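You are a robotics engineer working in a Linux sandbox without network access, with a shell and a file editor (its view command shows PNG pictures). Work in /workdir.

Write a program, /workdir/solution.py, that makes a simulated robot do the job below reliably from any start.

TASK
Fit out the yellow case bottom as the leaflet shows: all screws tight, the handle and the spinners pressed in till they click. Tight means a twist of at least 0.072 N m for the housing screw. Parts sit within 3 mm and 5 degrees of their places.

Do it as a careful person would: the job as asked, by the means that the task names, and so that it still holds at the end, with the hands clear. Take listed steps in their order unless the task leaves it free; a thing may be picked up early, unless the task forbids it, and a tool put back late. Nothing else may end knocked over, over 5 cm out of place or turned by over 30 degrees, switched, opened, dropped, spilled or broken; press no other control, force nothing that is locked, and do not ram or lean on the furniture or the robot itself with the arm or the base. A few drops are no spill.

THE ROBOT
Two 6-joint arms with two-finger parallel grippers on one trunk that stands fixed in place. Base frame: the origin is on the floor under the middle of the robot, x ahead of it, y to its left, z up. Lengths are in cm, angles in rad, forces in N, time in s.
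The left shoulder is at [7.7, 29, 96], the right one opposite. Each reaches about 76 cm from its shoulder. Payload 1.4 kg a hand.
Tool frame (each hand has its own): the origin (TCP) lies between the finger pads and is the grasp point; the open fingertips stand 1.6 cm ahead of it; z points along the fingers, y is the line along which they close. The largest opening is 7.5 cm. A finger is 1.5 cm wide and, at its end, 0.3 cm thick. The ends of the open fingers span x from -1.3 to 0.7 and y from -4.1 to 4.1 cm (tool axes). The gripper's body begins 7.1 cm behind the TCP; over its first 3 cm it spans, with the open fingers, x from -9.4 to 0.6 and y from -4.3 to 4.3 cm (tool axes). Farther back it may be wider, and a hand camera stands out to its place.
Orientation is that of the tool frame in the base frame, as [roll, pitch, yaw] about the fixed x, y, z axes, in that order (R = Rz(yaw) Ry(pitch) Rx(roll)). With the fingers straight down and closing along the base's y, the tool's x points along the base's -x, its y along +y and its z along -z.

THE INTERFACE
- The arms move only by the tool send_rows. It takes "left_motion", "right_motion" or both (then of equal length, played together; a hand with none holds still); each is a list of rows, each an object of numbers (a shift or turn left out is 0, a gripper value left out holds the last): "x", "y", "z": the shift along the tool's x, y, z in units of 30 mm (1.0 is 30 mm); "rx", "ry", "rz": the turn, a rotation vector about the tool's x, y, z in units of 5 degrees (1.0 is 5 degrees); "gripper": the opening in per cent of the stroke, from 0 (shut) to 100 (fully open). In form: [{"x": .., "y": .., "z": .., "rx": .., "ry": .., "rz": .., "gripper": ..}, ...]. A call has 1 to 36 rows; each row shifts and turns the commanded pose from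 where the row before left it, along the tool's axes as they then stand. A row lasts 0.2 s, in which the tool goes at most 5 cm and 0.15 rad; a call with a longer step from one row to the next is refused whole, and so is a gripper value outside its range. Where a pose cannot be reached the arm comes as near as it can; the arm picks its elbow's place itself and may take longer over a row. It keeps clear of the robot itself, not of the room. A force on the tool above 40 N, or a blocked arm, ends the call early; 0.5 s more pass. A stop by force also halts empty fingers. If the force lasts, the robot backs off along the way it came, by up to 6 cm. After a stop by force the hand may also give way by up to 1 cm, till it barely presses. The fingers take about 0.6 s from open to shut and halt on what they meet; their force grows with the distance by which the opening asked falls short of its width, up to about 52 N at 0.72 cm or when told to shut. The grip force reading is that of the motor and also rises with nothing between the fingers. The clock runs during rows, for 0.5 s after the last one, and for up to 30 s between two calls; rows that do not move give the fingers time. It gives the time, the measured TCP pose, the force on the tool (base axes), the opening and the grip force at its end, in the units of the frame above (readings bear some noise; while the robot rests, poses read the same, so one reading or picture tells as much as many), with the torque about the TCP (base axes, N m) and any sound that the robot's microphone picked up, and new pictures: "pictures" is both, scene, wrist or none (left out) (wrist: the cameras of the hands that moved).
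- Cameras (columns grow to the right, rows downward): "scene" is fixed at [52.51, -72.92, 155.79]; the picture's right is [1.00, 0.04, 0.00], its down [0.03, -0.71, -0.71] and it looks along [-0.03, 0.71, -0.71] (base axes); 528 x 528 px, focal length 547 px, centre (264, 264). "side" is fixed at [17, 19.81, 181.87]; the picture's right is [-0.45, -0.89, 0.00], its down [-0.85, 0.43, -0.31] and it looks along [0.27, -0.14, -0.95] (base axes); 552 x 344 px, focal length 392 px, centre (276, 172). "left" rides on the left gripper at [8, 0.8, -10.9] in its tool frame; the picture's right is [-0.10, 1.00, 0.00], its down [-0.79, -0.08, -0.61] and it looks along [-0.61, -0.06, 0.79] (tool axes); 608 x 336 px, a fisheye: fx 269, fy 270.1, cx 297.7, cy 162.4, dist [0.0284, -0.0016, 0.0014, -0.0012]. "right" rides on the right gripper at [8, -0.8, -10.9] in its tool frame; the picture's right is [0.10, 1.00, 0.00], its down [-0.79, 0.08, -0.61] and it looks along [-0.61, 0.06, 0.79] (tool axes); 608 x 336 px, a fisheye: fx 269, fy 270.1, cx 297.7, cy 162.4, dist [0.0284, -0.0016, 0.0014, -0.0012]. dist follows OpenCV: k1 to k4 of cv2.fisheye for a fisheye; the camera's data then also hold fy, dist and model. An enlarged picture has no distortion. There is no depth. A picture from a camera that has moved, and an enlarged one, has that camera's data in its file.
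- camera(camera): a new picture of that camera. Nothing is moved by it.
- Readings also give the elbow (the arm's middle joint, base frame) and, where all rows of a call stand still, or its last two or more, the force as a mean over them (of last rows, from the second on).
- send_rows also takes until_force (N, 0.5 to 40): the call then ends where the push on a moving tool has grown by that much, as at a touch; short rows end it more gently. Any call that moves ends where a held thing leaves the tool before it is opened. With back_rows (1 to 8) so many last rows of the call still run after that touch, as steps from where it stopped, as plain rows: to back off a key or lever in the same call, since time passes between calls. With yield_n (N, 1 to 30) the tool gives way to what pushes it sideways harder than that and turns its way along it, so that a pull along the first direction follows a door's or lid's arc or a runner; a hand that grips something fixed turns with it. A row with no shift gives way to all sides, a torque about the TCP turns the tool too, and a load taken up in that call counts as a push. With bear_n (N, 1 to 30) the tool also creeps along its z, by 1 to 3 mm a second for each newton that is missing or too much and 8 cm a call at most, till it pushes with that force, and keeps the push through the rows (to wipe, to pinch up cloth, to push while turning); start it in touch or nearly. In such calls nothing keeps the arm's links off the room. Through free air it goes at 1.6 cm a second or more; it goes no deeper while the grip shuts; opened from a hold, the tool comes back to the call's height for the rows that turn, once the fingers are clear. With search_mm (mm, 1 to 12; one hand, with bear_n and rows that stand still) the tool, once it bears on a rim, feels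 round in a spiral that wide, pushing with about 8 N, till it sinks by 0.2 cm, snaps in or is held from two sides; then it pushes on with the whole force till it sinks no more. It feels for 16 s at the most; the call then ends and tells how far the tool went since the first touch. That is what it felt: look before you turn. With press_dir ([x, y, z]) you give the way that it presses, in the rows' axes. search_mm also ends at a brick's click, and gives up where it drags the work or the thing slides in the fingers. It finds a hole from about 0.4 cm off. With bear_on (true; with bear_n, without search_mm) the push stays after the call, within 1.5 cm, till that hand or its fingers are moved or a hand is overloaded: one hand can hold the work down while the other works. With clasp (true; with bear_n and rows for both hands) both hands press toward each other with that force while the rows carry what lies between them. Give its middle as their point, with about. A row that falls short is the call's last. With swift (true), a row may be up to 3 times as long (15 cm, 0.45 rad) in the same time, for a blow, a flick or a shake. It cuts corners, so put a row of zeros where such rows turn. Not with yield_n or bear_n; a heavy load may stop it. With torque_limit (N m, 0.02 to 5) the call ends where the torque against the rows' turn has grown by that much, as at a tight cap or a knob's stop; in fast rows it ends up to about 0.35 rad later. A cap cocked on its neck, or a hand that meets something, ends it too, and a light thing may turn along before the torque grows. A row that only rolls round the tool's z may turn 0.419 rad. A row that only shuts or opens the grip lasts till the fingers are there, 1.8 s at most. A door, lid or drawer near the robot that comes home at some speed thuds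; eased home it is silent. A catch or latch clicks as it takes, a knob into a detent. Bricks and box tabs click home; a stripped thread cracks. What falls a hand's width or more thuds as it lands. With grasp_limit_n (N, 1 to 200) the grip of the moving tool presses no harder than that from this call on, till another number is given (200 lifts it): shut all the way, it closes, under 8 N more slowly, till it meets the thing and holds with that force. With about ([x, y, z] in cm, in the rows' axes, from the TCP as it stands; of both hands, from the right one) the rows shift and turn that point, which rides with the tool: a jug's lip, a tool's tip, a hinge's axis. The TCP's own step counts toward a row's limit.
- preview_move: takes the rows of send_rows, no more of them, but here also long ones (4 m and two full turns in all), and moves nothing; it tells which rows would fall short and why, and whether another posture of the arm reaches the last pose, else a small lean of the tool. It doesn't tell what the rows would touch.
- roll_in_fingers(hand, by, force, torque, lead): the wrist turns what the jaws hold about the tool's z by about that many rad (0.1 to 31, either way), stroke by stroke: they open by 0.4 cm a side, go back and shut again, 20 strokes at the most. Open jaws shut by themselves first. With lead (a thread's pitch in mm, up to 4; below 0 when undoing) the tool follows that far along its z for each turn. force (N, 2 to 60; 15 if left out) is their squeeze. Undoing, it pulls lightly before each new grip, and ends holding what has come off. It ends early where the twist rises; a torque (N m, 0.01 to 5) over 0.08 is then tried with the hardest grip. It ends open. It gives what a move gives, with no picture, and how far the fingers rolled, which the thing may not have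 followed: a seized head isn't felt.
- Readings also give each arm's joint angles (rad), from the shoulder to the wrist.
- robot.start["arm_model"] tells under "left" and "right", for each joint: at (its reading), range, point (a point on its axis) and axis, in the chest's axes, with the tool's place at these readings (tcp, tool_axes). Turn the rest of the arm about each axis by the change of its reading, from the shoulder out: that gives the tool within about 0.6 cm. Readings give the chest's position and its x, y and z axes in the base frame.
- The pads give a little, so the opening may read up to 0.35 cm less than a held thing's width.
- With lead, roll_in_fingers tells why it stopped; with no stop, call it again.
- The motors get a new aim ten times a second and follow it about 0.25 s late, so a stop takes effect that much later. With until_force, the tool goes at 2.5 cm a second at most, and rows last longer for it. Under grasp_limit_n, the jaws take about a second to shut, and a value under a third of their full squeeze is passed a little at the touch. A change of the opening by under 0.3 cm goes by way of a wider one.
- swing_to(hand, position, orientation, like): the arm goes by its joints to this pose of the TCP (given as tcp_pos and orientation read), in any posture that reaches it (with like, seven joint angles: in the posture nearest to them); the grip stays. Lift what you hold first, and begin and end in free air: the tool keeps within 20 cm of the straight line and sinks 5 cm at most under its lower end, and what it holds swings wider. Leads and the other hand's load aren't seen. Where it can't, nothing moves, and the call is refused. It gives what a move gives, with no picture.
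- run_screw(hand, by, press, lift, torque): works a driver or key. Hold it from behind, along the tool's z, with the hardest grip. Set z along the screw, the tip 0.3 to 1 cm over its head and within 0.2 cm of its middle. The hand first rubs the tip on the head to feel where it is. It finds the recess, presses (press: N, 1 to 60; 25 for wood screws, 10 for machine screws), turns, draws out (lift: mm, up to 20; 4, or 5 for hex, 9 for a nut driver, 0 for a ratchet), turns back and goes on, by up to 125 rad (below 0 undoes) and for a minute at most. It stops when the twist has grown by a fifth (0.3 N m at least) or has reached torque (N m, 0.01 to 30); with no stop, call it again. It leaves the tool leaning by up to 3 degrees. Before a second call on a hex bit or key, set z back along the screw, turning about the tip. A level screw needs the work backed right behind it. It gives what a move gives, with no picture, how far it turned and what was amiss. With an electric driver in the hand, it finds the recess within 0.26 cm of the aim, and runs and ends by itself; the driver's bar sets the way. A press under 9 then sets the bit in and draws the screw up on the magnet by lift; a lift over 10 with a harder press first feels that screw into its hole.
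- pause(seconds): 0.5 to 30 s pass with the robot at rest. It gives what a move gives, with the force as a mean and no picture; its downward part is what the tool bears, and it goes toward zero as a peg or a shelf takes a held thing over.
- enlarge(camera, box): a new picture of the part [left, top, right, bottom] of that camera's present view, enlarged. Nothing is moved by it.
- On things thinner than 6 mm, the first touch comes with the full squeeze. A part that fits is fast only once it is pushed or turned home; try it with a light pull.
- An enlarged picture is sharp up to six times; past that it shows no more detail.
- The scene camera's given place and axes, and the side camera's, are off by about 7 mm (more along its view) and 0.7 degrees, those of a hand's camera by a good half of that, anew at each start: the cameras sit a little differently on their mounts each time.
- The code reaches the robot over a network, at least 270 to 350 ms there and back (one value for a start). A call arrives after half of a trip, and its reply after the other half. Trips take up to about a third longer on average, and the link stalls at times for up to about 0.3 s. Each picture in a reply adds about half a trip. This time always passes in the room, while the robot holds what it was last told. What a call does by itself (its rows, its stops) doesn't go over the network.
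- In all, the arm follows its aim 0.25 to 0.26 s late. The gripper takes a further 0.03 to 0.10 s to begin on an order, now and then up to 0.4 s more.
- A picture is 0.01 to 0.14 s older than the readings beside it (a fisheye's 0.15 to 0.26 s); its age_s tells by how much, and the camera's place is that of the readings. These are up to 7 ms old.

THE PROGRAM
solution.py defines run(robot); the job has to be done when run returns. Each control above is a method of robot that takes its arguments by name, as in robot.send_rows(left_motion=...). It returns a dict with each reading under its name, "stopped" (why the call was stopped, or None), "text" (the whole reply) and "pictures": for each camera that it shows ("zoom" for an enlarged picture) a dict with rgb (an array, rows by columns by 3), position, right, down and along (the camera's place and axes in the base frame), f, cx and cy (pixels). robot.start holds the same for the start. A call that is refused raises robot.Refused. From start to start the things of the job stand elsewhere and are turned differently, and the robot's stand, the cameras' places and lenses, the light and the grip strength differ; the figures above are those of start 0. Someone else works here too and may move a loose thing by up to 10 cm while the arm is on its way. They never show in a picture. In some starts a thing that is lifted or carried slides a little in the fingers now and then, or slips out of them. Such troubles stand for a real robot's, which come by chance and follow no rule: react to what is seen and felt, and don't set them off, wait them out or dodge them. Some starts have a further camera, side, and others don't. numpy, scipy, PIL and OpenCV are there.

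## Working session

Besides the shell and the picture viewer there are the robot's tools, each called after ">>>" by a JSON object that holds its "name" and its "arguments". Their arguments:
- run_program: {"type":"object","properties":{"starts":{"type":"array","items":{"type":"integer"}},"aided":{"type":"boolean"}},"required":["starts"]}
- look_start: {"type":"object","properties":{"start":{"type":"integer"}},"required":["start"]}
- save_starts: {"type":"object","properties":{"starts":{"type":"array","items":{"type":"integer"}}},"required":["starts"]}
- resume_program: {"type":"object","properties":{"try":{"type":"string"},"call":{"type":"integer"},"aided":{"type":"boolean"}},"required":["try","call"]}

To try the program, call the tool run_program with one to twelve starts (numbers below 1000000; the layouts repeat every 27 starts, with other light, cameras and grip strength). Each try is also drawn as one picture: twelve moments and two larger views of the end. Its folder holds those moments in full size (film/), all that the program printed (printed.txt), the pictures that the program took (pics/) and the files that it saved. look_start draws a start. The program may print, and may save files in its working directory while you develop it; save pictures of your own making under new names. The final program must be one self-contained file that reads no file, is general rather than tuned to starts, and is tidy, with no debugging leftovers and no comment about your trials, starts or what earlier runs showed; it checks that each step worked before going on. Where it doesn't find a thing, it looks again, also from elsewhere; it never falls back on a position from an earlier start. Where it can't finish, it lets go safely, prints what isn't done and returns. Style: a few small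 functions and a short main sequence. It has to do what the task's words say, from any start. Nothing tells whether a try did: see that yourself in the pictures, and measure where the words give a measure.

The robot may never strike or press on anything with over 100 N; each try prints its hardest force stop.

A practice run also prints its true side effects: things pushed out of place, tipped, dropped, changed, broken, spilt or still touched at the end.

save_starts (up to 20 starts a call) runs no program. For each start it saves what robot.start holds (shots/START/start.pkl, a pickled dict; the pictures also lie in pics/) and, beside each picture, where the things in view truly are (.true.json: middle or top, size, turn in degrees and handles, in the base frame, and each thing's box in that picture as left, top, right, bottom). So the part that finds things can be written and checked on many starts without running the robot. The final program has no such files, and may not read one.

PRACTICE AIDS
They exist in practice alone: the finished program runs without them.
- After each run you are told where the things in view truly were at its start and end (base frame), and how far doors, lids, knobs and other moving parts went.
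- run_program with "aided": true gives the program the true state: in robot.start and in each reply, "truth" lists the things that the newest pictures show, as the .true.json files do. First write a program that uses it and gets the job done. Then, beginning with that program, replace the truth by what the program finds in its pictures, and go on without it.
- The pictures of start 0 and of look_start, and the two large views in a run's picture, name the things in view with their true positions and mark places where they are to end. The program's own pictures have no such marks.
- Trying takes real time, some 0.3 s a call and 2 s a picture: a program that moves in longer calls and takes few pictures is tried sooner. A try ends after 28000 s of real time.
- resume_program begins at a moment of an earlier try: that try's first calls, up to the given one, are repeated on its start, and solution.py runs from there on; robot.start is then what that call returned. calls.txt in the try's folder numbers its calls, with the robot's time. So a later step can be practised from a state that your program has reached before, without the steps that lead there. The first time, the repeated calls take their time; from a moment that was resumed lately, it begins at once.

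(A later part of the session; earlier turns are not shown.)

View /workdir/pics/m.png

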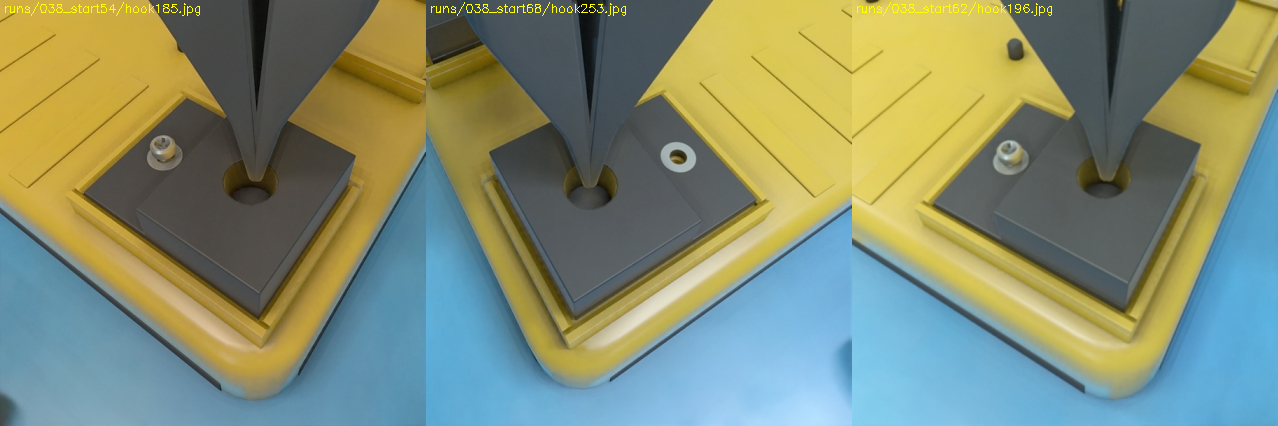

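```bash
cd /workdir; cat src/f_plan.py; sed -n 1,135p src/b_shapes.py
```

```text
# ---------------------------------------------------------------- planning how a part gets to its place

class Hold:
    """A way to hold an upright part: where the pads meet it, how far the fingers reach below that, their heading and gap."""

    tilts = np.arange(0, 58, 3) * DEG

    def __init__(self, point, drop, heading, width, cost=0.0):
        self.point, self.drop, self.heading, self.width, self.cost = np.array(point), drop, heading * DEG, width, cost
        self.opening = min(WIDE, width + (1.5 if width > 1 else 0.8))

    def tool(self, tilt):
        """The tool's pose in the part's axes."""
        back = self.drop * np.tan(tilt)
        ahead = (min(self.drop / np.tan(tilt + 1e-6), 1.2 / np.cos(tilt) - back) - back) / 2
        return flat(*self.point, self.heading) @ hand((-ahead, 0, -self.drop), 0, tilt) @ pose((-0.6, 0, -1.6))


class AnyHold(Hold):
    """A hold from any side, for a part that has fallen over; pad is the (x, z) of the pads' point in the tool frame."""

    tilts = np.arange(-126, 127, 6) * DEG

    def __init__(self, point, pad, heading, width, cost=0.5):
        super().__init__(point, 0.0, heading, width, cost)
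        self.pad = pad

    def tool(self, tilt):
        return hand(self.point, self.heading, tilt) @ pose((-self.pad[0], 0, -self.pad[1]))


class Spot:
    """A place for a part: its pose in the axes of the thing that bears it (None: the table), and how deep it goes in there."""

    def __init__(self, base, local, depth=0.0):
        self.base, self.local, self.depth = base, local, depth

    @property
    def T(self):
        return self.local if self.base is None else self.base.T @ self.local


HOLDS = {"housing": [Hold((BORE_X, 0, 1.6), 0.75, k * 90, 4.5) for k in (-1, 1)] + [Hold((1.2, 0, 1.5), 0.7, k, 5.6, 0.3) for k in (0, 180)]
         + [Hold((BORE_X, -k * 1.7, 1.8), 0.6, k * 90, 4.5, 0.4) for k in (-1, 1)],
         "handle": [Hold((x, 0, 2.8), 1.0, 0, 2.4, -0.1 * x) for x in (0, -1.5, -3)],
         "screw": [Hold((0, 0, 0.2), 0.3, 0, 0.9)],
         "bush": [Hold((0, 0, 0.2), 0.4, 0, 2.6)],
         "spinner": [Hold(AXLE, 2.0, k, 5.0) for k in (-90, 90)] + [Hold((1.0, 0, 3.8), 1.5, k, 4.3) for k in (0, 180)]}
ANY_HOLDS = {"housing": [AnyHold((BORE_X, 0, 1.1), (-0.1, 1.0), k, 5.6) for k in (0, 180)], "handle": [],
             "screw": [AnyHold((0, 0, 0.2), pad, 0, 0.9) for pad in ((-0.1, 1.45), (0.25, 1.42))],
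             "bush": [AnyHold((0, 0, 0.2), (-0.1, 1.2), 0, 2.6)],
             "spinner": [AnyHold(AXLE, (-0.6, 0), k, 5.0 if k % 180 else 4.3) for k in (0, 90, 180, 270)]
             + [AnyHold(AXLE, (-0.3, 1.4), k, 5.0, 0.9) for k in (90, 270)]}
ROUND = ("screw", "bush")
NEAREST = 36  # nearer to the robot than this, nothing is put on the table
RESTS = {"housing": [(0, 0, 0), (180, 0, 0), (0, 90, 0), (90, 0, 0), (-90, 0, 0)], "handle": [(0, 0, 0), (90, 0, 0), (180, 0, 0)],
         "screw": [(0, 0, 0), (180, 0, 0), (0, 78, 0)], "bush": [(0, 0, 0), (0, 67, 0), (180, 0, 0)],
         "spinner": [(0, 51, 0), (0, -99, 0), (90, 0, 0), (-90, 0, 0)]}


def like_poses(name, T):
    """The poses in which a part looks the same as at T."""
    count, level = (18, np.arctan2(T[2, 1], T[2, 0])) if name in ROUND else (1 + (name == "handle"), 0)
    return np.array([T @ flat(yaw=level + 2 * np.pi * k / count) for k in range(count)])


def yaws_for(name, T, step):
    """Turns about the vertical, so many degrees apart, as far as they make a difference to a part that lies like T."""
    return [flat(yaw=yaw * DEG) for yaw in range(0, 1 if name in ROUND and abs(T[2, 2]) > 0.99 else 360, step)]


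def rests(part):
    """The ways in which a part can lie on a level surface: its pose with its middle at the origin, and half its height."""
    for turn in RESTS[part.name]:
        T = pose(turn=np.array(turn) * DEG)
        points = apply(T, part.shape.points)
        yield pose(-(points.min(axis=0) + points.max(axis=0)) / 2) @ T, np.ptp(points[:, 2]) / 2


def bare_places(bench, part):
    """Close in front of each arm, the place on the table with the most room round it."""
    picture = bench.robot.start["pictures"]["scene"]
    view, rings = View(picture, camera_pose(picture)), lathe([(radius, 0) for radius in (1, 2, 3, 4.5, 7)], sides=12)
    for arm in bench.arms:
        places = box(np.arange(NEAREST, NEAREST + 11), arm.chain.points[0][1] + np.arange(-24, 25, 2), (bench.table,))
        bare = sample(view.tones, view.project(places[:, None] + rings[:48]))[..., BLUE].mean(axis=1)
        free = (bench.clearance((places[:, None] + rings + UP)[:, :, None], [part]) > 0.9).mean(axis=1)
        yield places[np.argmax(bare + free - 0.01 * np.linalg.norm(places - arm.chain.points[0], axis=1))]


def stands(bench, part, further):
    """Free places where a part can be set down on its way, to be taken anew; further ones are in its rack and on the table."""
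    name, case = part.name, bench.named("case")[0]
    base_name, depth, seats = {"screw": ("housing", FLANGE, [flat(HOLE_X, 0, SHANK)]), "spinner": ("bush", 1.5, [flat(z=0.7)]),
                               "bush": ("case", 0, [flat(x, -6, DECK + 1.2) for x in (-3, 3)])}.get(name, ("case", 0, [flat(0, -5.5, DECK)]))
    spots = [Spot(base, seat @ turn, depth) for base in bench.named(base_name) if base.fitted or base is case
             for seat in seats for turn in yaws_for(name, seat, 360 if name == "handle" else 30)]
    if further:
        spots += [Spot(rack, slot @ turn, rack.shape.high[2] - slot[2, 3] - part.shape.low[2]) for rack in bench.named(name + " rack")
                  for slot in STOCK[rack.name][4] for turn in yaws_for(name, slot, 60)]
        spots += [Spot(None, flat(*place + height * UP) @ turn @ T) for place in bare_places(bench, part)
                  for T, height in list(rests(part))[2 * (name == "screw"):] for turn in yaws_for(name, T, 45)]
    return [spot for spot in spots
            if bench.clearance(apply(raised(spot.T, 0.5), part.shape.points[::5]), [part] + bench.bearers(spot.base)) > 0.3]


def strain(bench, arm, poses, rise, opening, without):
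    """How awkward it is for an arm to rise from each tool pose; infinite where that is out of reach or too near anything."""
    outward, incline = poses[:, :2, 3] - arm.chain.points[0][:2], np.abs(poses[:, 2, 1])
    askew = 1 - np.sum(unit(outward) * np.c_[poses[:, 1, 1], -poses[:, 0, 1]], axis=1)
    wrist = np.linalg.norm(outward - 17 * poses[:, :2, 2], axis=1)
    costs, index = np.full(len(poses), np.inf), np.flatnonzero((askew < 1.4) & (wrist < 60) & (poses[:, 2, 2] < -0.25) & (incline < 0.5))
    q, short = arm.chain.inverse(np.r_[poses[index], raised(poses[index], rise)], rounds=12, elbow=STRETCHED)
    q, short = q.reshape(2, -1, 6), short.reshape(2, -1).max(axis=0)
    margin, elbow = np.minimum(q - arm.chain.limits[0], arm.chain.limits[1] - q).min(axis=(0, 2)), q[..., 2].min(axis=0)
    ok = (short < 0.02) & (margin > 0.12) & (elbow > STRETCHED + 0.05)
    if ok.any():
        index = index[ok]
        ends, body = (bench.clearance(placed(poses[index], points), without) for points in hand_points(opening))
        cost = (np.arccos(-0.999999 * poses[index, 2, 2]) / 0.9) ** 4 + 0.18 / (elbow[ok] - 0.5) + 0.03 / margin[ok]
        cost += 0.1 * askew[index] + 3 * incline[index] + 0.3 * (ends < 0.1) + 0.3 / np.maximum(body, 0.1) ** 2
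        costs[index] = np.where((ends > 0.02) & (body > 0.4), cost + bench.whim(len(cost)), np.inf)
    return costs


def ways(bench, holds):
    return [(arm, hold, tilt) for hold in holds for arm in bench.arms for tilt in hold.tilts]


def reaches(bench, name, holds, T, rise, without):
    """For each of the ways to use the holds: the least strain of having a part at T, and the like pose that gives it."""
    likes, rows = like_poses(name, T), []
    for hold in holds:
        poses = np.array([likes @ hold.tool(tilt) for tilt in hold.tilts]).reshape(-1, 4, 4)
        focus = apply(T, hold.point) - hold.drop * UP
        for arm in bench.arms:
            costs = strain(bench, arm, poses, rise, hold.opening, without) + hold.cost
            ok = np.flatnonzero(costs < np.inf)
            lines = focus + unit(placed(poses[ok], CAMERA[None]) - focus) * np.arange(0.8, 6, 0.5)[:, None]
            costs[ok] += bench.clearance(lines, without) < 0.2
            rows += list(costs.reshape(len(hold.tilts), -1))
    return np.min(rows, axis=1), likes[np.argmin(rows, axis=1)]


def plan(bench, parts, goal):
    """The first hop of the cheapest way, if any, for one of the parts to the goal: part, arm, hold, tilt, spot, and its turn there."""
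    name, stray = parts[0].name, parts[0].stray
    holds, spots = HOLDS[name] + ANY_HOLDS[name] * stray, [goal] + stands(bench, parts[0], stray)
    ends = [reaches(bench, name, holds, spot.T, goal.depth + 1, parts if len(parts) == 1 else []) for spot in spots]
    starts = [reaches(bench, name, holds, part.T, goal.depth + 1, [part]) for part in parts]
    leaving = np.array([costs for costs, _ in ends])
    arriving, onward = leaving + [[1 + (spot.base is None)] for spot in spots], np.r_[0, np.full(len(spots) - 1, np.inf)]
    for _ in range(4):
        onward = np.minimum(onward, (leaving + (arriving + onward[:, None]).min(axis=0)).min(axis=1))
    totals = np.array([costs + arriving + onward[:, None] + bench.whim() for costs, _ in starts])
    if totals.min() == np.inf:
        return None
    i, j, k = np.unravel_index(totals.argmin(), totals.shape)
    part, start = parts[i], starts[i][1][k]
    part.local, part.T = part.local @ inv(part.T) @ start if part.base else None, start
    arm, hold, tilt = ways(bench, holds)[k]  #L
    log('plan', name, part.T[:3, 3], '->', ends[j][1][k][:3, 3], spots[j].base.name if spots[j].base else 'table', 'goal' * int(j == 0), arm.side, type(hold).__name__, 'tilt %.0f' % (tilt / DEG),  #L
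        'tool z', (start @ hold.tool(tilt))[:3, 2], (ends[j][1][k] @ hold.tool(tilt))[:3, 2], 'incline %.2f' % (start @ hold.tool(tilt))[2, 1], 'cost %.2f' % totals.min())  #L
    return part, *ways(bench, holds)[k], spots[j], inv(spots[j].T) @ ends[j][1][k]


def way_on(bench, arm, goal):
    """Where to put a part that is still held after a setback, if anywhere: the spot, and the part's turn there."""
    part, best = arm.held, (np.inf, None)
    for spot in [goal] + stands(bench, part, True):
        likes = like_poses(part.name, spot.T)
        costs = strain(bench, arm, likes @ inv(arm.grip), spot.depth + 1, arm.hold.opening, [part])
        cost = costs.min() + (2 * bench.setbacks - 6 if spot is goal else (spot.base is None) + 2 * bench.whim())
        if cost < best[0]:
            best = (cost, (spot, inv(spot.T) @ likes[costs.argmin()]))
    return best[1]
# ---------------------------------------------------------------- shapes of the things

DARK, YELLOW, BLUE, LIGHT, WOOD, HUB, STEEL, BLACK = range(8)


class Shape:
    """A union of convex solids, each given as (corner points, tone), with points along its edges."""

    def __init__(self, solids, spacing=0.3):
        self.solids, self.spacing, self.hulls, rows = solids, spacing, [], []
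        self.boxes = np.array([(points.min(axis=0), points.max(axis=0)) for points, _ in solids])
        self.low, self.high = self.boxes[:, 0].min(axis=0), self.boxes[:, 1].max(axis=0)
        self.middle = (self.low + self.high) / 2
        for points, tone in solids:
            hull = ConvexHull(points)
            middle = (hull.min_bound + hull.max_bound) / 2
            self.hulls.append((np.unique(hull.equations.round(6), axis=0), tone, middle,
                               np.linalg.norm(hull.points - middle, axis=1).max()))
            for i, k in np.argwhere(hull.neighbors > np.arange(len(hull.neighbors))[:, None]):
                n1, n2 = hull.equations[[i, hull.neighbors[i, k]], :3]
                a, b = hull.points[np.delete(hull.simplices[i], k)]
                length = np.linalg.norm(b - a)
                if n1 @ n2 < 0.9999 and length > 0.03:
                    count = int(np.ceil(length / spacing))
                    rows += [np.r_[a + (b - a) * (j + 0.5) / count, (b - a) / length, n1, n2] for j in range(count)]
        self.points, self.tangents, self.normals1, self.normals2 = np.split(np.array(rows), 4, axis=1)

    def cast(self, eye, rays):
        """Distance, tone and face normal of the first hit of each ray, all in the shape's axes."""
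        depth, tones, faces = np.full(len(rays), np.inf), np.full(len(rays), BLUE), np.zeros((len(rays), 3))
        for planes, tone, middle, radius in self.hulls:
            near = np.flatnonzero((middle - eye) @ (middle - eye) - (rays @ (middle - eye)) ** 2 < radius ** 2)
            slope = rays[near] @ planes[:, :3].T + 1e-12
            reach = -(planes[:, :3] @ eye + planes[:, 3]) / slope
            entry = np.where(slope < 0, reach, -np.inf)
            first = entry.max(axis=1)
            hit = (first > 0) & (first < np.where(slope > 0, reach, np.inf).min(axis=1)) & (first < depth[near])
            depth[near[hit]], tones[near[hit]] = first[hit], tone
            faces[near[hit]] = planes[entry[hit].argmax(axis=1), :3]
        return depth, tones, faces


def box(xs, ys, zs):
    return np.array([(x, y, z) for x in xs for y in ys for z in zs], float)


def lathe(profile, x=0.0, y=0.0, sides=20):
    """Points of a body turned about the vertical through (x, y); the profile lists (radius, z)."""
    angles = np.arange(sides) * 2 * np.pi / sides
    return np.array([(x + r * np.cos(a), y + r * np.sin(a), z) for r, z in profile for a in angles])


def disc(radius, z, x=0.0, y=0.0, sides=20):
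    return lathe([(radius, z - 0.02), (radius, z + 0.004)], x, y, sides)


def rounded(xs, ys, zs, radius):
    """Points of a box with rounded edges."""
    core = box(*[(low + radius, high - radius) for low, high in (xs, ys, zs)])
    return (core[:, None] + radius * unit(box(*[(-1, 0, 1)] * 3))).reshape(-1, 3)


def moved(solids, T):
    return [(apply(T, points), tone) for points, tone in solids]


def joined(shapes):
    """One shape out of several, each given with its pose."""
    return Shape([solid for shape, T in shapes for solid in moved(shape.solids, T)], min(shape.spacing for shape, _ in shapes))


DECK, POCKET_FLOOR, FLANGE, BLOCK, HOLE_X, BORE_X, SHANK = 4.0, 4.8, 0.47, 2.2, -2.4, 1.45, 1.12
AXLE = np.array([1.6, 0, 3.6])
POCKETS = [flat(end * 11.8, side * 6.2, POCKET_FLOOR, np.pi * (end < 0)) for end in (1, -1) for side in (1, -1)]


def case_solids():
    arc = np.linspace(0, np.pi / 2, 6)
    profile = [(2.0, 0.0)] + [(1.3 + 0.7 * np.cos(a), DECK - 0.7 + 0.7 * np.sin(a)) for a in arc]
    corner = np.array([(15 + r * np.cos(a), 8.5 + r * np.sin(a), z) for r, z in profile for a in arc])
    solids = [(np.concatenate([corner * signs for signs in box((-1, 1), (-1, 1), (1,))]), YELLOW),
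              (box((-15, 15), (-10.505, 10.505), (0, 1.1)), DARK), (box((-17.005, 17.005), (-8.5, 8.5), (0, 1.1)), DARK)]
    solids += [(lathe([(0.4, DECK), (0.4, 4.8), (0.3, 4.9)], x, 0, 12), DARK) for x in (-5, 5)]
    wall = [(0.45, 0), (0.45, 0.4), (0.2, 0.4), (0.06, 0.2), (0.06, 0)]
    pocket = [(box((-4.15, 4.15), (-3.25, 3.25), (DECK - POCKET_FLOOR, 0)), YELLOW), (disc(0.27, 0, HOLE_X, 0, 12), DARK)]
    for k in (-1, 1):
        pocket.append((np.array([(k * (3.7 + out), y, z) for out, z in wall for y in (-3.25, 3.25)]), YELLOW))
        pocket.append((np.array([(x, k * (2.8 + out), z) for out, z in wall for x in (-4.15, 4.15)]), YELLOW))
    return solids + [solid for T in POCKETS for solid in moved(pocket, T)]


def spinner_solids():
    def turned(profile):
        return lathe(profile, sides=28)[:, [0, 2, 1]] + AXLE
    solids = [(lathe([(1.4, 0), (1.4, 0.7)]), DARK), (lathe([(0.45, 0), (0.45, -1.8)], sides=12), STEEL),
              (np.vstack([turned([(1, -0.55), (1, 0.55)]), box((-0.8, 0.8), (-0.55, 0.55), (0.7,))]), DARK)]
    for k in (-1, 1):
        solids += [(turned([(2.3, k * 2.15), (2.44, k * 2.09), (2.5, k * 1.95), (2.5, k * 0.85), (2.44, k * 0.71), (2.3, k * 0.65)]), DARK),
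                   (turned([(1.7, k * 2.13), (1.7, k * 2.154)]), HUB), (turned([(0.5, k * 2.13), (0.5, k * 2.158)]), DARK)]
    return solids


def finger_solids():
    """The finger on the tool's +y side, its inner face at y = 0."""
    def section(z, inner, front, back, inset=0.0):
        return [(x, y, z) for x, outer in ((0.6 - inset, front), (-0.78 - 0.72 * (1.6 - z) + inset, back)) for y in (inner, outer)]
    knee = section(-1.25, 0.1, 0.77, 0.6)
    tip = section(1.62, 0.12, 0.24, 0.24, 0.12) + section(1.5, 0.08, 0.3, 0.3) + section(0.85, 0, 0.1, 0.1)
    return [(np.array(tip + knee), DARK), (np.array(knee + section(-5.3, 0.32, 2.43, 1.9)), DARK)]


CASE, SPINNER = Shape(case_solids()), Shape(spinner_solids())
HOUSING = Shape([(box((-3.7, -0.8), (-2.8, 2.8), (0, FLANGE)), DARK), (box((-0.8, 3.7), (-2.8, 2.8), (0, BLOCK)), DARK),
                 (disc(0.84, BLOCK, BORE_X), BLACK), (disc(0.66, FLANGE, HOLE_X, 0, 16), LIGHT),
                 (disc(0.3, FLANGE + 0.004, HOLE_X, 0, 12), DARK)], 0.2)
HANDLE = Shape([(rounded((-6.2, 6.2), (-1.2, 1.2), (2.3, 3.3), 0.37), DARK)]
               + [(box(xs, (-1.2, 1.2), (0, 2.4)), DARK) for xs in ((-6.2, -3.8), (3.8, 6.2))])
SCREW = Shape([(lathe([(0.441, 0), (0.441, 0.284), (0.353, 0.46)], sides=16), STEEL),
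               (lathe([(0.245, 0), (0.245, -1.0), (0.157, -SHANK)], sides=12), STEEL)], 0.06)
BUSH = Shape([(lathe([(1.306, 0), (1.306, 0.4)], sides=24), LIGHT), (lathe([(0.804, 0), (0.804, -1.2)]), LIGHT), (disc(0.56, 0.4), STEEL)], 0.15)
SCREW_RACK = Shape([(box((-7.8, 7.8), (-1.6, 1.6), (0, 1.2)), DARK)])
BUSH_RACK = Shape([(box((-7.8, 7.8), (-1.6, 1.6), (0, 1.2)), WOOD)])
SPINNER_RACK = Shape([(box((-6.2, 6.2), (-6.2, 6.2), (0, 2.2)), WOOD)])
DRIVER = Shape([(lathe(profile, sides=12)[:, [2, 0, 1]] + 1.55 * UP, tone) for profile, tone in (
    ([(0.8, -10.2), (1.45, -9.4), (1.6, -7.3)], YELLOW), ([(1.6, -7.3), (1.55, -3.5), (1.15, -1)], DARK),
    ([(1.15, -1), (1.3, 0.4), (0.9, 1.3)], YELLOW), ([(0.27, 1.3), (0.27, 10.2)], STEEL))])
SCREW_SLOTS, BUSH_SLOTS = ([flat(x, 0, z) for x in (-6, -2, 2, 6)] for z in (1.55, 1.6))
SPINNER_SLOTS = [pose((x, y, 2.25), (0, 2 * DEG, 0)) for x in (-4.5, 4.5) for y in (-4.5, 4.5)]
FINGERS = [Shape([(points * (1, k, 1), tone) for points, tone in finger_solids()], 0.15) for k in (-1, 1)]
PALM = Shape([(box((-9.4, 0.6), (-6.4, 6.4), (-12, -5.3)), DARK)], 20)


def gripper(T, width):
    """The shapes of a gripper at tool pose T, with their poses."""
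    return [(finger, T @ flat(y=k * width / 2)) for k, finger in zip((-1, 1), FINGERS)] + [(PALM, T)]
```

```bash
cd /workdir; cat src/e_bench.py; cat e22.py; cat xh.py
```

```text
# ---------------------------------------------------------------- the bench and what is on it

CAMERA, CAMERA_TILT = np.array([8, 0, -10.9]), -0.66  # in the tool frame


class Thing:
    """A thing with its pose T, the thing that it sits on or in (None: the table or a hand), and its due pose there."""

    def __init__(self, name, shape, T, base=None):
        self.name, self.shape, self.T, self.base = name, shape, T, base
        self.local = inv(base.T) @ T if base else None
        self.spot = None  # where it was last put
        self.taken = self.fitted = self.lost = False
        self.stray = False  # it lies anywhere and anyhow, on its base or beside it
        self.finds = []  # the poses in which it has been found after going astray


def hand_points(width):
    """Points on the skin of a gripper, in its tool frame; the fingers' ends come first."""
    ends = [(x, k * (width / 2 + y), z) for k in (-1, 1) for z, thick in ((1.6, 0.25), (0.7, 0.4), (-0.2, 0.55), (-1, 0.7))
            for x in np.linspace(0.6, -0.6 - 0.85 * (1.6 - z), 3) for y in (0, thick)]
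    blades = [(x, k * (width / 2 + y), z) for k in (-1, 1) for z, thick in ((-2.5, 1.3), (-4, 1.9), (-5.3, 2.4))
              for x in np.linspace(0.6, -0.6 - 0.85 * (1.6 - z), 3) for y in (0, thick)]
    body = box((0.6, -4.4, -9.4), (-4.5, -1.5, 1.5, 4.5), (-5.5, -10, -16))
    camera = CAMERA + box((-1.4, 1.4), (-2.1, 0, 2.1), (-2.6, 0.2)) @ pose(turn=(0, CAMERA_TILT, 0))[:3, :3].T
    return np.array(ends), np.vstack([blades, body, camera])


class Bench:
    """Both arms and all that is known of the things on the table."""

    def __init__(self, robot):
        self.robot, self.things, self.table = robot, [], 74.0
        self.setbacks, self.dice = 0, np.random.default_rng(0)
        self.arms = self.left, self.right = Arm(robot, "left"), Arm(robot, "right")

    def add(self, name, shape, T, base=None):
        self.things.append(Thing(name, shape, T, base))
        return self.things[-1]

    def named(self, name):
        return [thing for thing in self.things if thing.name == name]

    def bearers(self, thing):
        """The thing and all that it sits on, the lowest first."""
        return self.bearers(thing.base) + [thing] if thing else []

    def riders(self, thing):
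        direct = [other for other in self.things if other.base is thing]
        return direct + [rider for other in direct for rider in self.riders(other)]

    def put(self, thing, T):
        """Note a new pose of a thing; what sits on it goes along."""
        change = T @ inv(thing.T)
        for other in [thing] + self.riders(thing):
            other.T = change @ other.T

    def whole(self, thing):
        """The shape of a thing with all that sits on it."""
        return joined([(other.shape, inv(thing.T) @ other.T) for other in [thing] + self.riders(thing) if other is thing or not other.stray])

    def landmark(self, point):
        """The case or rack that is nearest to a point, if one is near."""
        def distance(thing):
            local = apply(inv(thing.T), point)
            return np.linalg.norm(local - np.clip(local, thing.shape.low, thing.shape.high))
        nearest = min((thing for thing in self.things if thing.name == "case" or "rack" in thing.name), key=distance)
        return nearest if distance(nearest) < 5 else None

    def whim(self, size=None):
        """Chance costs that make a choice come out differently after a setback."""
        return self.dice.random(size) * min(1.0, 0.3 * self.setbacks)

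    def upright(self, thing):
        return flat(*thing.T[:2, 3], self.table, yaw_of(thing.T))

    def clearance(self, points, without=()):
        """Least distance of each set of points from the table and the things."""
        least = points[..., 2] - self.table
        for thing in self.things:
            if thing not in without:
                local, shape = apply(inv(thing.T), points), thing.shape
                near = np.all((local > shape.low - 4) & (local < shape.high + 4), axis=-1)
                beyond = np.maximum(shape.boxes[:, 0] - local[near, None], local[near, None] - shape.boxes[:, 1])
                distance = np.linalg.norm(np.maximum(beyond, 0), axis=2) + np.minimum(beyond.max(axis=2), 0)
                least[near] = np.minimum(least[near], distance.min(axis=1))
        return least.min(axis=-1)

    # ---- moving about

    def room(self, arm, poses):
        """Clearance of the hand and what it holds at each of the poses."""
        points = np.vstack(hand_points(arm.width))
        if arm.held:
            points = np.vstack([points, apply(arm.grip, arm.held.shape.points[::7])])
        return self.clearance(placed(poses, points), [arm.held])

    def park(self, arm):
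        if not arm.parked:
            side = 1 if arm is self.left else -1
            self.travel(arm, raised(arm.pose, 4), make_way=False)
            self.travel(arm, hand((26, side * 42, 101), side * 0.5, 0), make_way=False)
            arm.swing(hand((26, side * 42, 101), side * 0.5, 0))
            arm.parked = True

    def travel(self, arm, T, opening=None, make_way=True):
        """Go to T, up and over whatever is in the way, with the other arm stood aside."""
        if make_way:
            self.park(self.right if arm is self.left else self.left)
        postures, short = arm.chain.inverse([T, T], np.array([EASY_POSTURE, arm.q]), elbow=STRETCHED)
        here, there = arm.pose, postures[int(short[1] < short[0] - 0.3)]
        needed = min(2.0, *(self.room(arm, np.array([here, T])) - 0.1))
        for top in min(here[2, 3], T[2, 3]) + np.arange(0, 30, 1.5):
            ends = [raised(end, max(0, top - end[2, 3])) for end in (here, T)]
            up, down = arm.aims(between(here, ends[0], 2)), arm.aims(between(T, ends[1], 2), near=there)[::-1]
            room = self.room(arm, arm.chain.forward(np.linspace(up[-1], down[0], 30) + arm.offsets)[0])
            if room.min() > needed and (room[3:-3].min() > 2.0 or np.linalg.norm(gap(here, T)[:2]) < 3):
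                break
        aims = [*up] * int(ends[0][2, 3] > here[2, 3]) + [*down] * int(ends[1][2, 3] > T[2, 3]) + [arm.aims(T, near=there)[0]] * 3
        arm.play(aims, opening, pace=0.6 if arm.held else 0.9)

    def viewpoint(self, arm, point, distance, turn=0.0, least_tilt=0):
        """The steepest pose in reach from which the hand camera sees a point just clear of the fingers."""
        outward = point - arm.chain.points[0]
        heading, sight = np.arctan2(outward[1], outward[0]) + turn, arm.lens[:3, 3] + distance * unit(np.array([-0.45, 0, 1]))
        poses = np.array([hand(point, heading, tilt * DEG) @ pose(-sight) for tilt in range(least_tilt, 65, 5)])
        short = arm.chain.inverse(poses, elbow=STRETCHED)[1]
        cramped = np.linalg.norm((placed(poses, CAMERA[None])[:, 0] - arm.chain.points[0])[:, :2], axis=1) < 14
        return poses[np.argmin(short + 5 * (cramped | (self.room(arm, poses) < 3)) + 0.01 * np.arange(len(poses)))]

    # ---- looking

    def look(self, arm, point=None, radius=None):
        picture, camera = arm.picture(point, radius)
        view = View(picture, camera)
        view.gripper = gripper(arm.pose, arm.width)
        return view

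    def measure(self, view, thing, prior, spread, enough):
        """Fit a thing in a view, where the gripper and the other things may hide parts of it; a rack goes with its parts."""
        change, riders, rack = prior @ inv(thing.T), self.riders(thing), "rack" in thing.name
        view.others = view.gripper + [(other.shape, change @ other.T if other in riders else other.T) for other in self.things
                                      if other is not thing and not other.lost and not (rack and other in riders and not other.stray)]
        return best_fit([view], self.whole(thing) if rack else thing.shape, prior, spread, enough)


def placed(poses, points):
    return points @ poses[:, :3, :3].transpose(0, 2, 1) + poses[:, None, :3, 3]


def find_case(bench):
    """Roughly place the case from the room's cameras, with the arms out of the way if need be."""
    for cameras in (["scene"], ["scene", "left", "right"]):
        for camera in cameras:
            picture = bench.robot.camera(camera=camera)["pictures"][camera]
            view = View(picture, camera_pose(picture))
            for guess in scan(view, CASE, flat(z=bench.table), (55, 0), 35, 2):
                T, match, _ = fit([view], CASE, guess, loose(2, 6, 1.5, 1))
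                if match > 0.5:
                    return bench.add("case", CASE, flat(*T[:2, 3], bench.table, yaw_of(T) % np.pi - np.pi))
        for arm in bench.arms:
            bench.park(arm)
    raise Trouble("the case is not to be seen")


def measure_mount(arm, views):
    """Where the camera really sits on the hand, from the fingers in its pictures."""
    shapes = gripper(np.eye(4), arm.width)
    for view in views:
        view.others = shapes[2:]
    arm.mount = inv(best_fit(views, joined(shapes[:2]), np.eye(4), seen_from(arm.lens[:3, 3], np.eye(4), 0.4, 0.4), 0.6)[0])


def solve_offsets(bench, case, sightings):
    """Joint offsets of both arms and the pose of the case that agree best with all sightings of it."""
    start = np.r_[case.T[:3, 3], yaw_of(case.T)]

    def misses(x):
        out = [x[:12] / (1.5 * DEG), (x[12:] - start) / (2, 2, 1, 2 * DEG)]
        for arm, q, seen, whiten in sightings:
            offsets = x[:6] if arm is bench.left else x[6:12]
            out.append(whiten @ gap(arm.chain.pose(q + offsets) @ seen, flat(*x[12:])))
        return np.concatenate(out)
    x = least_squares(misses, np.r_[bench.left.offsets, bench.right.offsets, start], loss="soft_l1", f_scale=2, x_scale="jac").x
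    bench.left.offsets, bench.right.offsets, bench.table, case.T = x[:6], x[6:12], x[14], flat(*x[12:])


def calibrate(bench, case):
    """Each hand camera looks at the case from several sides, to learn how far the readings are off."""
    sightings = []
    for arm, end in ((bench.left, -1), (bench.right, 1)):
        tour = [((end * 4, 0), 34, 0, 0), ((end * 9, -4), 24, 0.5, 0), ((end * 9, 3), 24, -0.5, 10),
                ((0, 0), 24, 0, 35), ((end * 6, -3), 22, end * 0.9, 20), ((-end * 4, -2), 24, -end * 0.3, 20)]
        for stop, (spot, distance, turn, tilt) in enumerate(tour):
            goal, first = bench.viewpoint(arm, apply(case.T, (*spot, DECK)), distance, turn, tilt), stop == 0
            if first:
                bench.park(bench.right if arm is bench.left else bench.left)
                arm.swing(goal)
            else:
                bench.travel(arm, goal)
            picture, camera = arm.picture()
            if first:
                measure_mount(arm, [View(picture, inv(arm.pose @ arm.mount) @ camera)])
                camera = arm.pose @ arm.mount @ inv(arm.chain.pose(arm.q)) @ camera_pose(picture)
            view = View(picture, camera, gripper(arm.pose, arm.width))
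            T, match, covariance = best_fit([view], CASE, case.T, seen_from(view.eye, case.T, *((1.5, 3) if first else (0.6, 1))), 0.66, 10)
            if match > 0.6:
                slack = arm.chain.jacobian(arm.q) * PLAY
                slack[:3] += np.cross(slack[3:].T, T[:3, 3] - arm.pose[:3, 3]).T
                noise = 4 * covariance + slack @ slack.T + loose(0.03, 0.05) ** 2
                sightings.append((arm, arm.q, inv(arm.pose) @ T, inv(np.linalg.cholesky(noise))))
                solve_offsets(bench, case, sightings)
        if sum(sighting[0] is arm for sighting in sightings) < 3:
            raise Trouble(f"the {arm.side} hand's camera doesn't make out the case")


def pick_out(bench, view, shape, middle, wanted, least, without=(), hints=()):
    """Up to so many poses at which a view shows a shape standing on the table, other than where known things are."""
    view.others = view.gripper + [(thing.shape, thing.T) for thing in bench.things if thing not in without]
    guesses = [*hints, *scan(view, shape, flat(z=bench.table), middle, 28, 3 + 3 * wanted)]
    fits, found = [fit([view], shape, guess, loose(1, 8, 0.3, 0.5)) for guess in guesses], []
    for T, match, _ in sorted(fits, key=lambda result: -result[1]):
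        if len(found) < wanted and match > least and view.share_shown(shape, T) > least:
            found.append(T)
            view.others.append((shape, T))
    return found


STOCK = {"housing": (HOUSING, 4, None, None, []), "handle": (HANDLE, 1, None, None, []),
         "screw rack": (SCREW_RACK, 1, "screw", SCREW, SCREW_SLOTS), "bush rack": (BUSH_RACK, 1, "bush", BUSH, BUSH_SLOTS),
         "spinner rack": (SPINNER_RACK, 1, "spinner", SPINNER, SPINNER_SLOTS), "screwdriver": (DRIVER, 1, None, None, [])}


def survey(bench):
    """Look over the table, from place to place, till all the things are found."""
    def missing():
        return {name: entry[1] - len(bench.named(name)) for name, entry in STOCK.items() if entry[1] > len(bench.named(name))}
    for x, y in ((44, -28), (60, -32), (40, -4), (45, 28), (63, 33), (70, 42), (50, 45), (42, 5), (44, -42), (68, -42), (72, 25), (66, -20)):
        arm, middle = bench.left if y > 0 else bench.right, np.array([x, y, bench.table])
        if set(missing()) - {"screwdriver"}:
            bench.travel(arm, bench.viewpoint(arm, middle, 34), WIDE)
            view = bench.look(arm)
            for name, wanted in missing().items():
                shape, _, part, part_shape, slots = STOCK[name]
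                for T in pick_out(bench, view, joined([(shape, np.eye(4))] + [(part_shape, slot) for slot in slots]), middle, wanted, 0.72):
                    thing = bench.add(name, shape, T)
                    for slot in slots:
                        bench.add(part, part_shape, T @ slot, thing)
                    bench.put(thing, bench.upright(thing))
                    log('found', name, T[:3, 3], yaw_of(T) / DEG)  #L
    if set(missing()) - {"screwdriver"}:
        raise Trouble(f"not found on the table: {missing()}")
import traceback
_install=install; _bearings=get_bearings
def get_bearings(bench):
    if bench.things: return bench.things[0]
    case=_bearings(bench); checkpoint(bench,'survey'); return case
def install(bench,name,goal,finish=None):
    for part in bench.named(name):
        if part.spot and part.spot.base is goal.base and np.allclose(part.spot.local,goal.local):
            part.spot=goal
            if part.fitted and (not finish or getattr(part,'done',0)): return part
    log('INSTALL',name,'t',CLOCK[0])
    part=_install(bench,name,goal,finish); part.done=1; part.spot=goal
    log('INSTALLED',name,'t',CLOCK[0],'setbacks',bench.setbacks); truth_of(bench,part)
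    return part
_run=run; _Bench=Bench
def run(robot):
    global Bench
    bench=begin(robot); Bench=lambda robot:bench
    try: _run(bench.robot); log('END',CLOCK[0])
    except Exception:
        log('CRASH',traceback.format_exc()); print(traceback.format_exc()[-600:]); checkpoint(bench,'crash')


import pickle, time, os
np.set_printoptions(precision=2, suppress=True, linewidth=220)
def log(*a):
    with open('log.txt','a') as f: print(*a,file=f)
NFIT=[0]; CLOCK=[0]
_best_fit=best_fit
def best_fit(views,shape,prior,spread,enough=0.8,tries=6):
    t=time.time(); r=_best_fit(views,shape,prior,spread,enough,tries); NFIT[0]+=1
    name=[k for k,v in globals().items() if v is shape]; d=gap(prior,r[0]); d[3:]/=DEG
    log('   fit%03d'%NFIT[0],name[0] if name else 'x','t=%.0f m=%.2f'%(CLOCK[0],r[1]),'d',d,'sd',np.sqrt(np.diag(r[2]))[:3],'%.1fs'%(time.time()-t))
    cv2.imwrite('fit%03d.jpg'%NFIT[0],draw(views[0],[(shape,r[0])],1 if views[0].dist is None else 1.5,True))
    v=views[0]; nm=lambda sh:[k for k,x in SHAPES.items() if x is sh][0] if any(x is sh for x in SHAPES.values()) else (sh.solids,sh.spacing)
    if shape is not None: pickle.dump(dict(pic={**v.raw,'rgb':cv2.imencode('.jpg',v.raw['rgb'],[1,97])[1]},cam=v.camera,others=[(nm(a),T) for a,T in v.others],shape=nm(shape),prior=prior,spread=spread,res=r,enough=enough),open('fit%03d.pkl'%NFIT[0],'wb'))
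    return r
_vinit=View.__init__
def vinit(self,picture,*a):
    _vinit(self,picture,*a); self.raw=picture
View.__init__=vinit
_read=Arm.read
def read(self,reply):
    _read(self,reply); CLOCK[0]=reply.get('t',0)
    if reply.get('stopped'): log('   STOPPED',reply['t'],reply['stopped'])
    extra=[l for l in reply['text'].split('\n') if not l.startswith(('left','right','chest','t:'))] if reply.get('t',0)>0 else []
    if any(extra) and not reply.get('stopped'): log('   TEXT',reply['t'],extra)
Arm.read=read
_picture=Arm.picture
def picture(self,*a):
    P=self.pose; p,c=_picture(self,*a); d=np.linalg.norm(gap(P,self.pose)[:3])
    if d>0.1: log('   MOVED since reading %.2f'%d,p.get('age_s'))
    return p,c
Arm.picture=picture
class Counted:
    def __init__(s,robot,n=0): s.r,s.n=robot,n; s.start=robot.start; s.Refused=robot.Refused
    def __getattr__(s,name):
        def call(*a,**k):
            s.n+=1; return getattr(s.r,name)(*a,**k)
        return call
SHAPES={k:v for k,v in globals().items() if isinstance(v,Shape)}; SHAPES.update(F0=FINGERS[0],F1=FINGERS[1])
HOLDLIST=[h for d in (HOLDS,ANY_HOLDS) for l in d.values() for h in l]
def checkpoint(bench,tag,**extra):
    th=bench.things; ix=lambda t:None if t is None else th.index(t)
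    sp=lambda p:p and (ix(p.base),p.local,p.depth)
    d=dict(table=bench.table,setbacks=bench.setbacks,things=[(t.name,[k for k,v in SHAPES.items() if v is t.shape][0],t.T,ix(t.base),{k:(sp(v) if k=='spot' else v) for k,v in t.__dict__.items() if k not in('name','shape','T','base')}) for t in th],
           arms=[({k:(v and HOLDLIST.index(v)+1 if k=='hold' else v) for k,v in a.__dict__.items() if k not in('robot','held','reply','chain','fisheye')},ix(a.held)) for a in bench.arms],n=bench.robot.n,extra=extra,nfit=NFIT[0],
           start={k:(v if k!='pictures' else {c:{**p,'rgb':cv2.imencode('.jpg',p['rgb'],[1,80])[1] if c=='scene' else None,'shape':p['rgb'].shape} for c,p in v.items()}) for k,v in START[0].items() if k not in('text','truth')})
    pickle.dump(d,open(f'ck_{tag}.pkl','wb')); log('CHECKPOINT',tag,'call',bench.robot.n,'t',CLOCK[0])
START=[None]
def restore(d,r):
    r.start=d['start']
    for p in r.start['pictures'].values(): p['rgb']=np.zeros(p['shape'],np.uint8) if p['rgb'] is None or p['rgb'].ndim==3 else cv2.imdecode(p['rgb'],1)
    r.start['text']=''; b=Bench(r); b.table=d['table']; b.setbacks=d.get('setbacks',0)
    for name,sh,T,base,rest in d['things']: b.add(name,SHAPES[sh],T).__dict__.update(rest)
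    at=lambda i:None if i is None else b.things[i]
    for t,row in zip(b.things,d['things']): t.base=at(row[3]); t.spot=t.spot and Spot(at(t.spot[0]),*t.spot[1:])
    for a,(dd,h) in zip(b.arms,d['arms']): a.__dict__.update(dd); a.held=at(h); a.hold=a.hold and HOLDLIST[a.hold-1]
    return b
def begin(robot):
    if 'CK' not in globals():
        START[0]=robot.start; return Bench(Counted(robot))
    import base64,zlib; d=pickle.loads(zlib.decompress(base64.b64decode(CK))); r=Counted(robot,d['n']); START[0]=d['start']; NFIT[0]=d['nfit']
    return restore(d,r)
def tell_truth(bench,names):
    r=bench.robot.camera(camera='scene')
    for o in r.get('truth',[]):
        if any(n in o['name'] for n in names): log('   TRUTH',o['name'],o['centre'],o['yaw'],o['tilt'],o['foot_top_z'])
def snap(bench,arm,pt,r,name):
    p,c=arm.picture(pt,r); cv2.imwrite(name+'.jpg',(255*(p['rgb'][::-1,::-1,::-1]/255.)**0.65).astype(np.uint8)); pickle.dump((p,c,arm.pose,arm.width),open(name+'.pkl','wb'))
DD=np.array([1,1,1,57.3,57.3,57.3])
def truth_of(bench,part,wide=False):
    r=bench.robot.camera(camera='scene')
    for o in r.get('truth',[]):
        d=np.linalg.norm(np.array(o['centre'][:2])-part.T[:2,3])
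        if 'case' in o['name'] or (o['name'].endswith(part.name) and (wide or d<5)): log('   TRUTH',o['name'],o['centre'],o['yaw'],o['tilt'],o['foot_top_z'])
```

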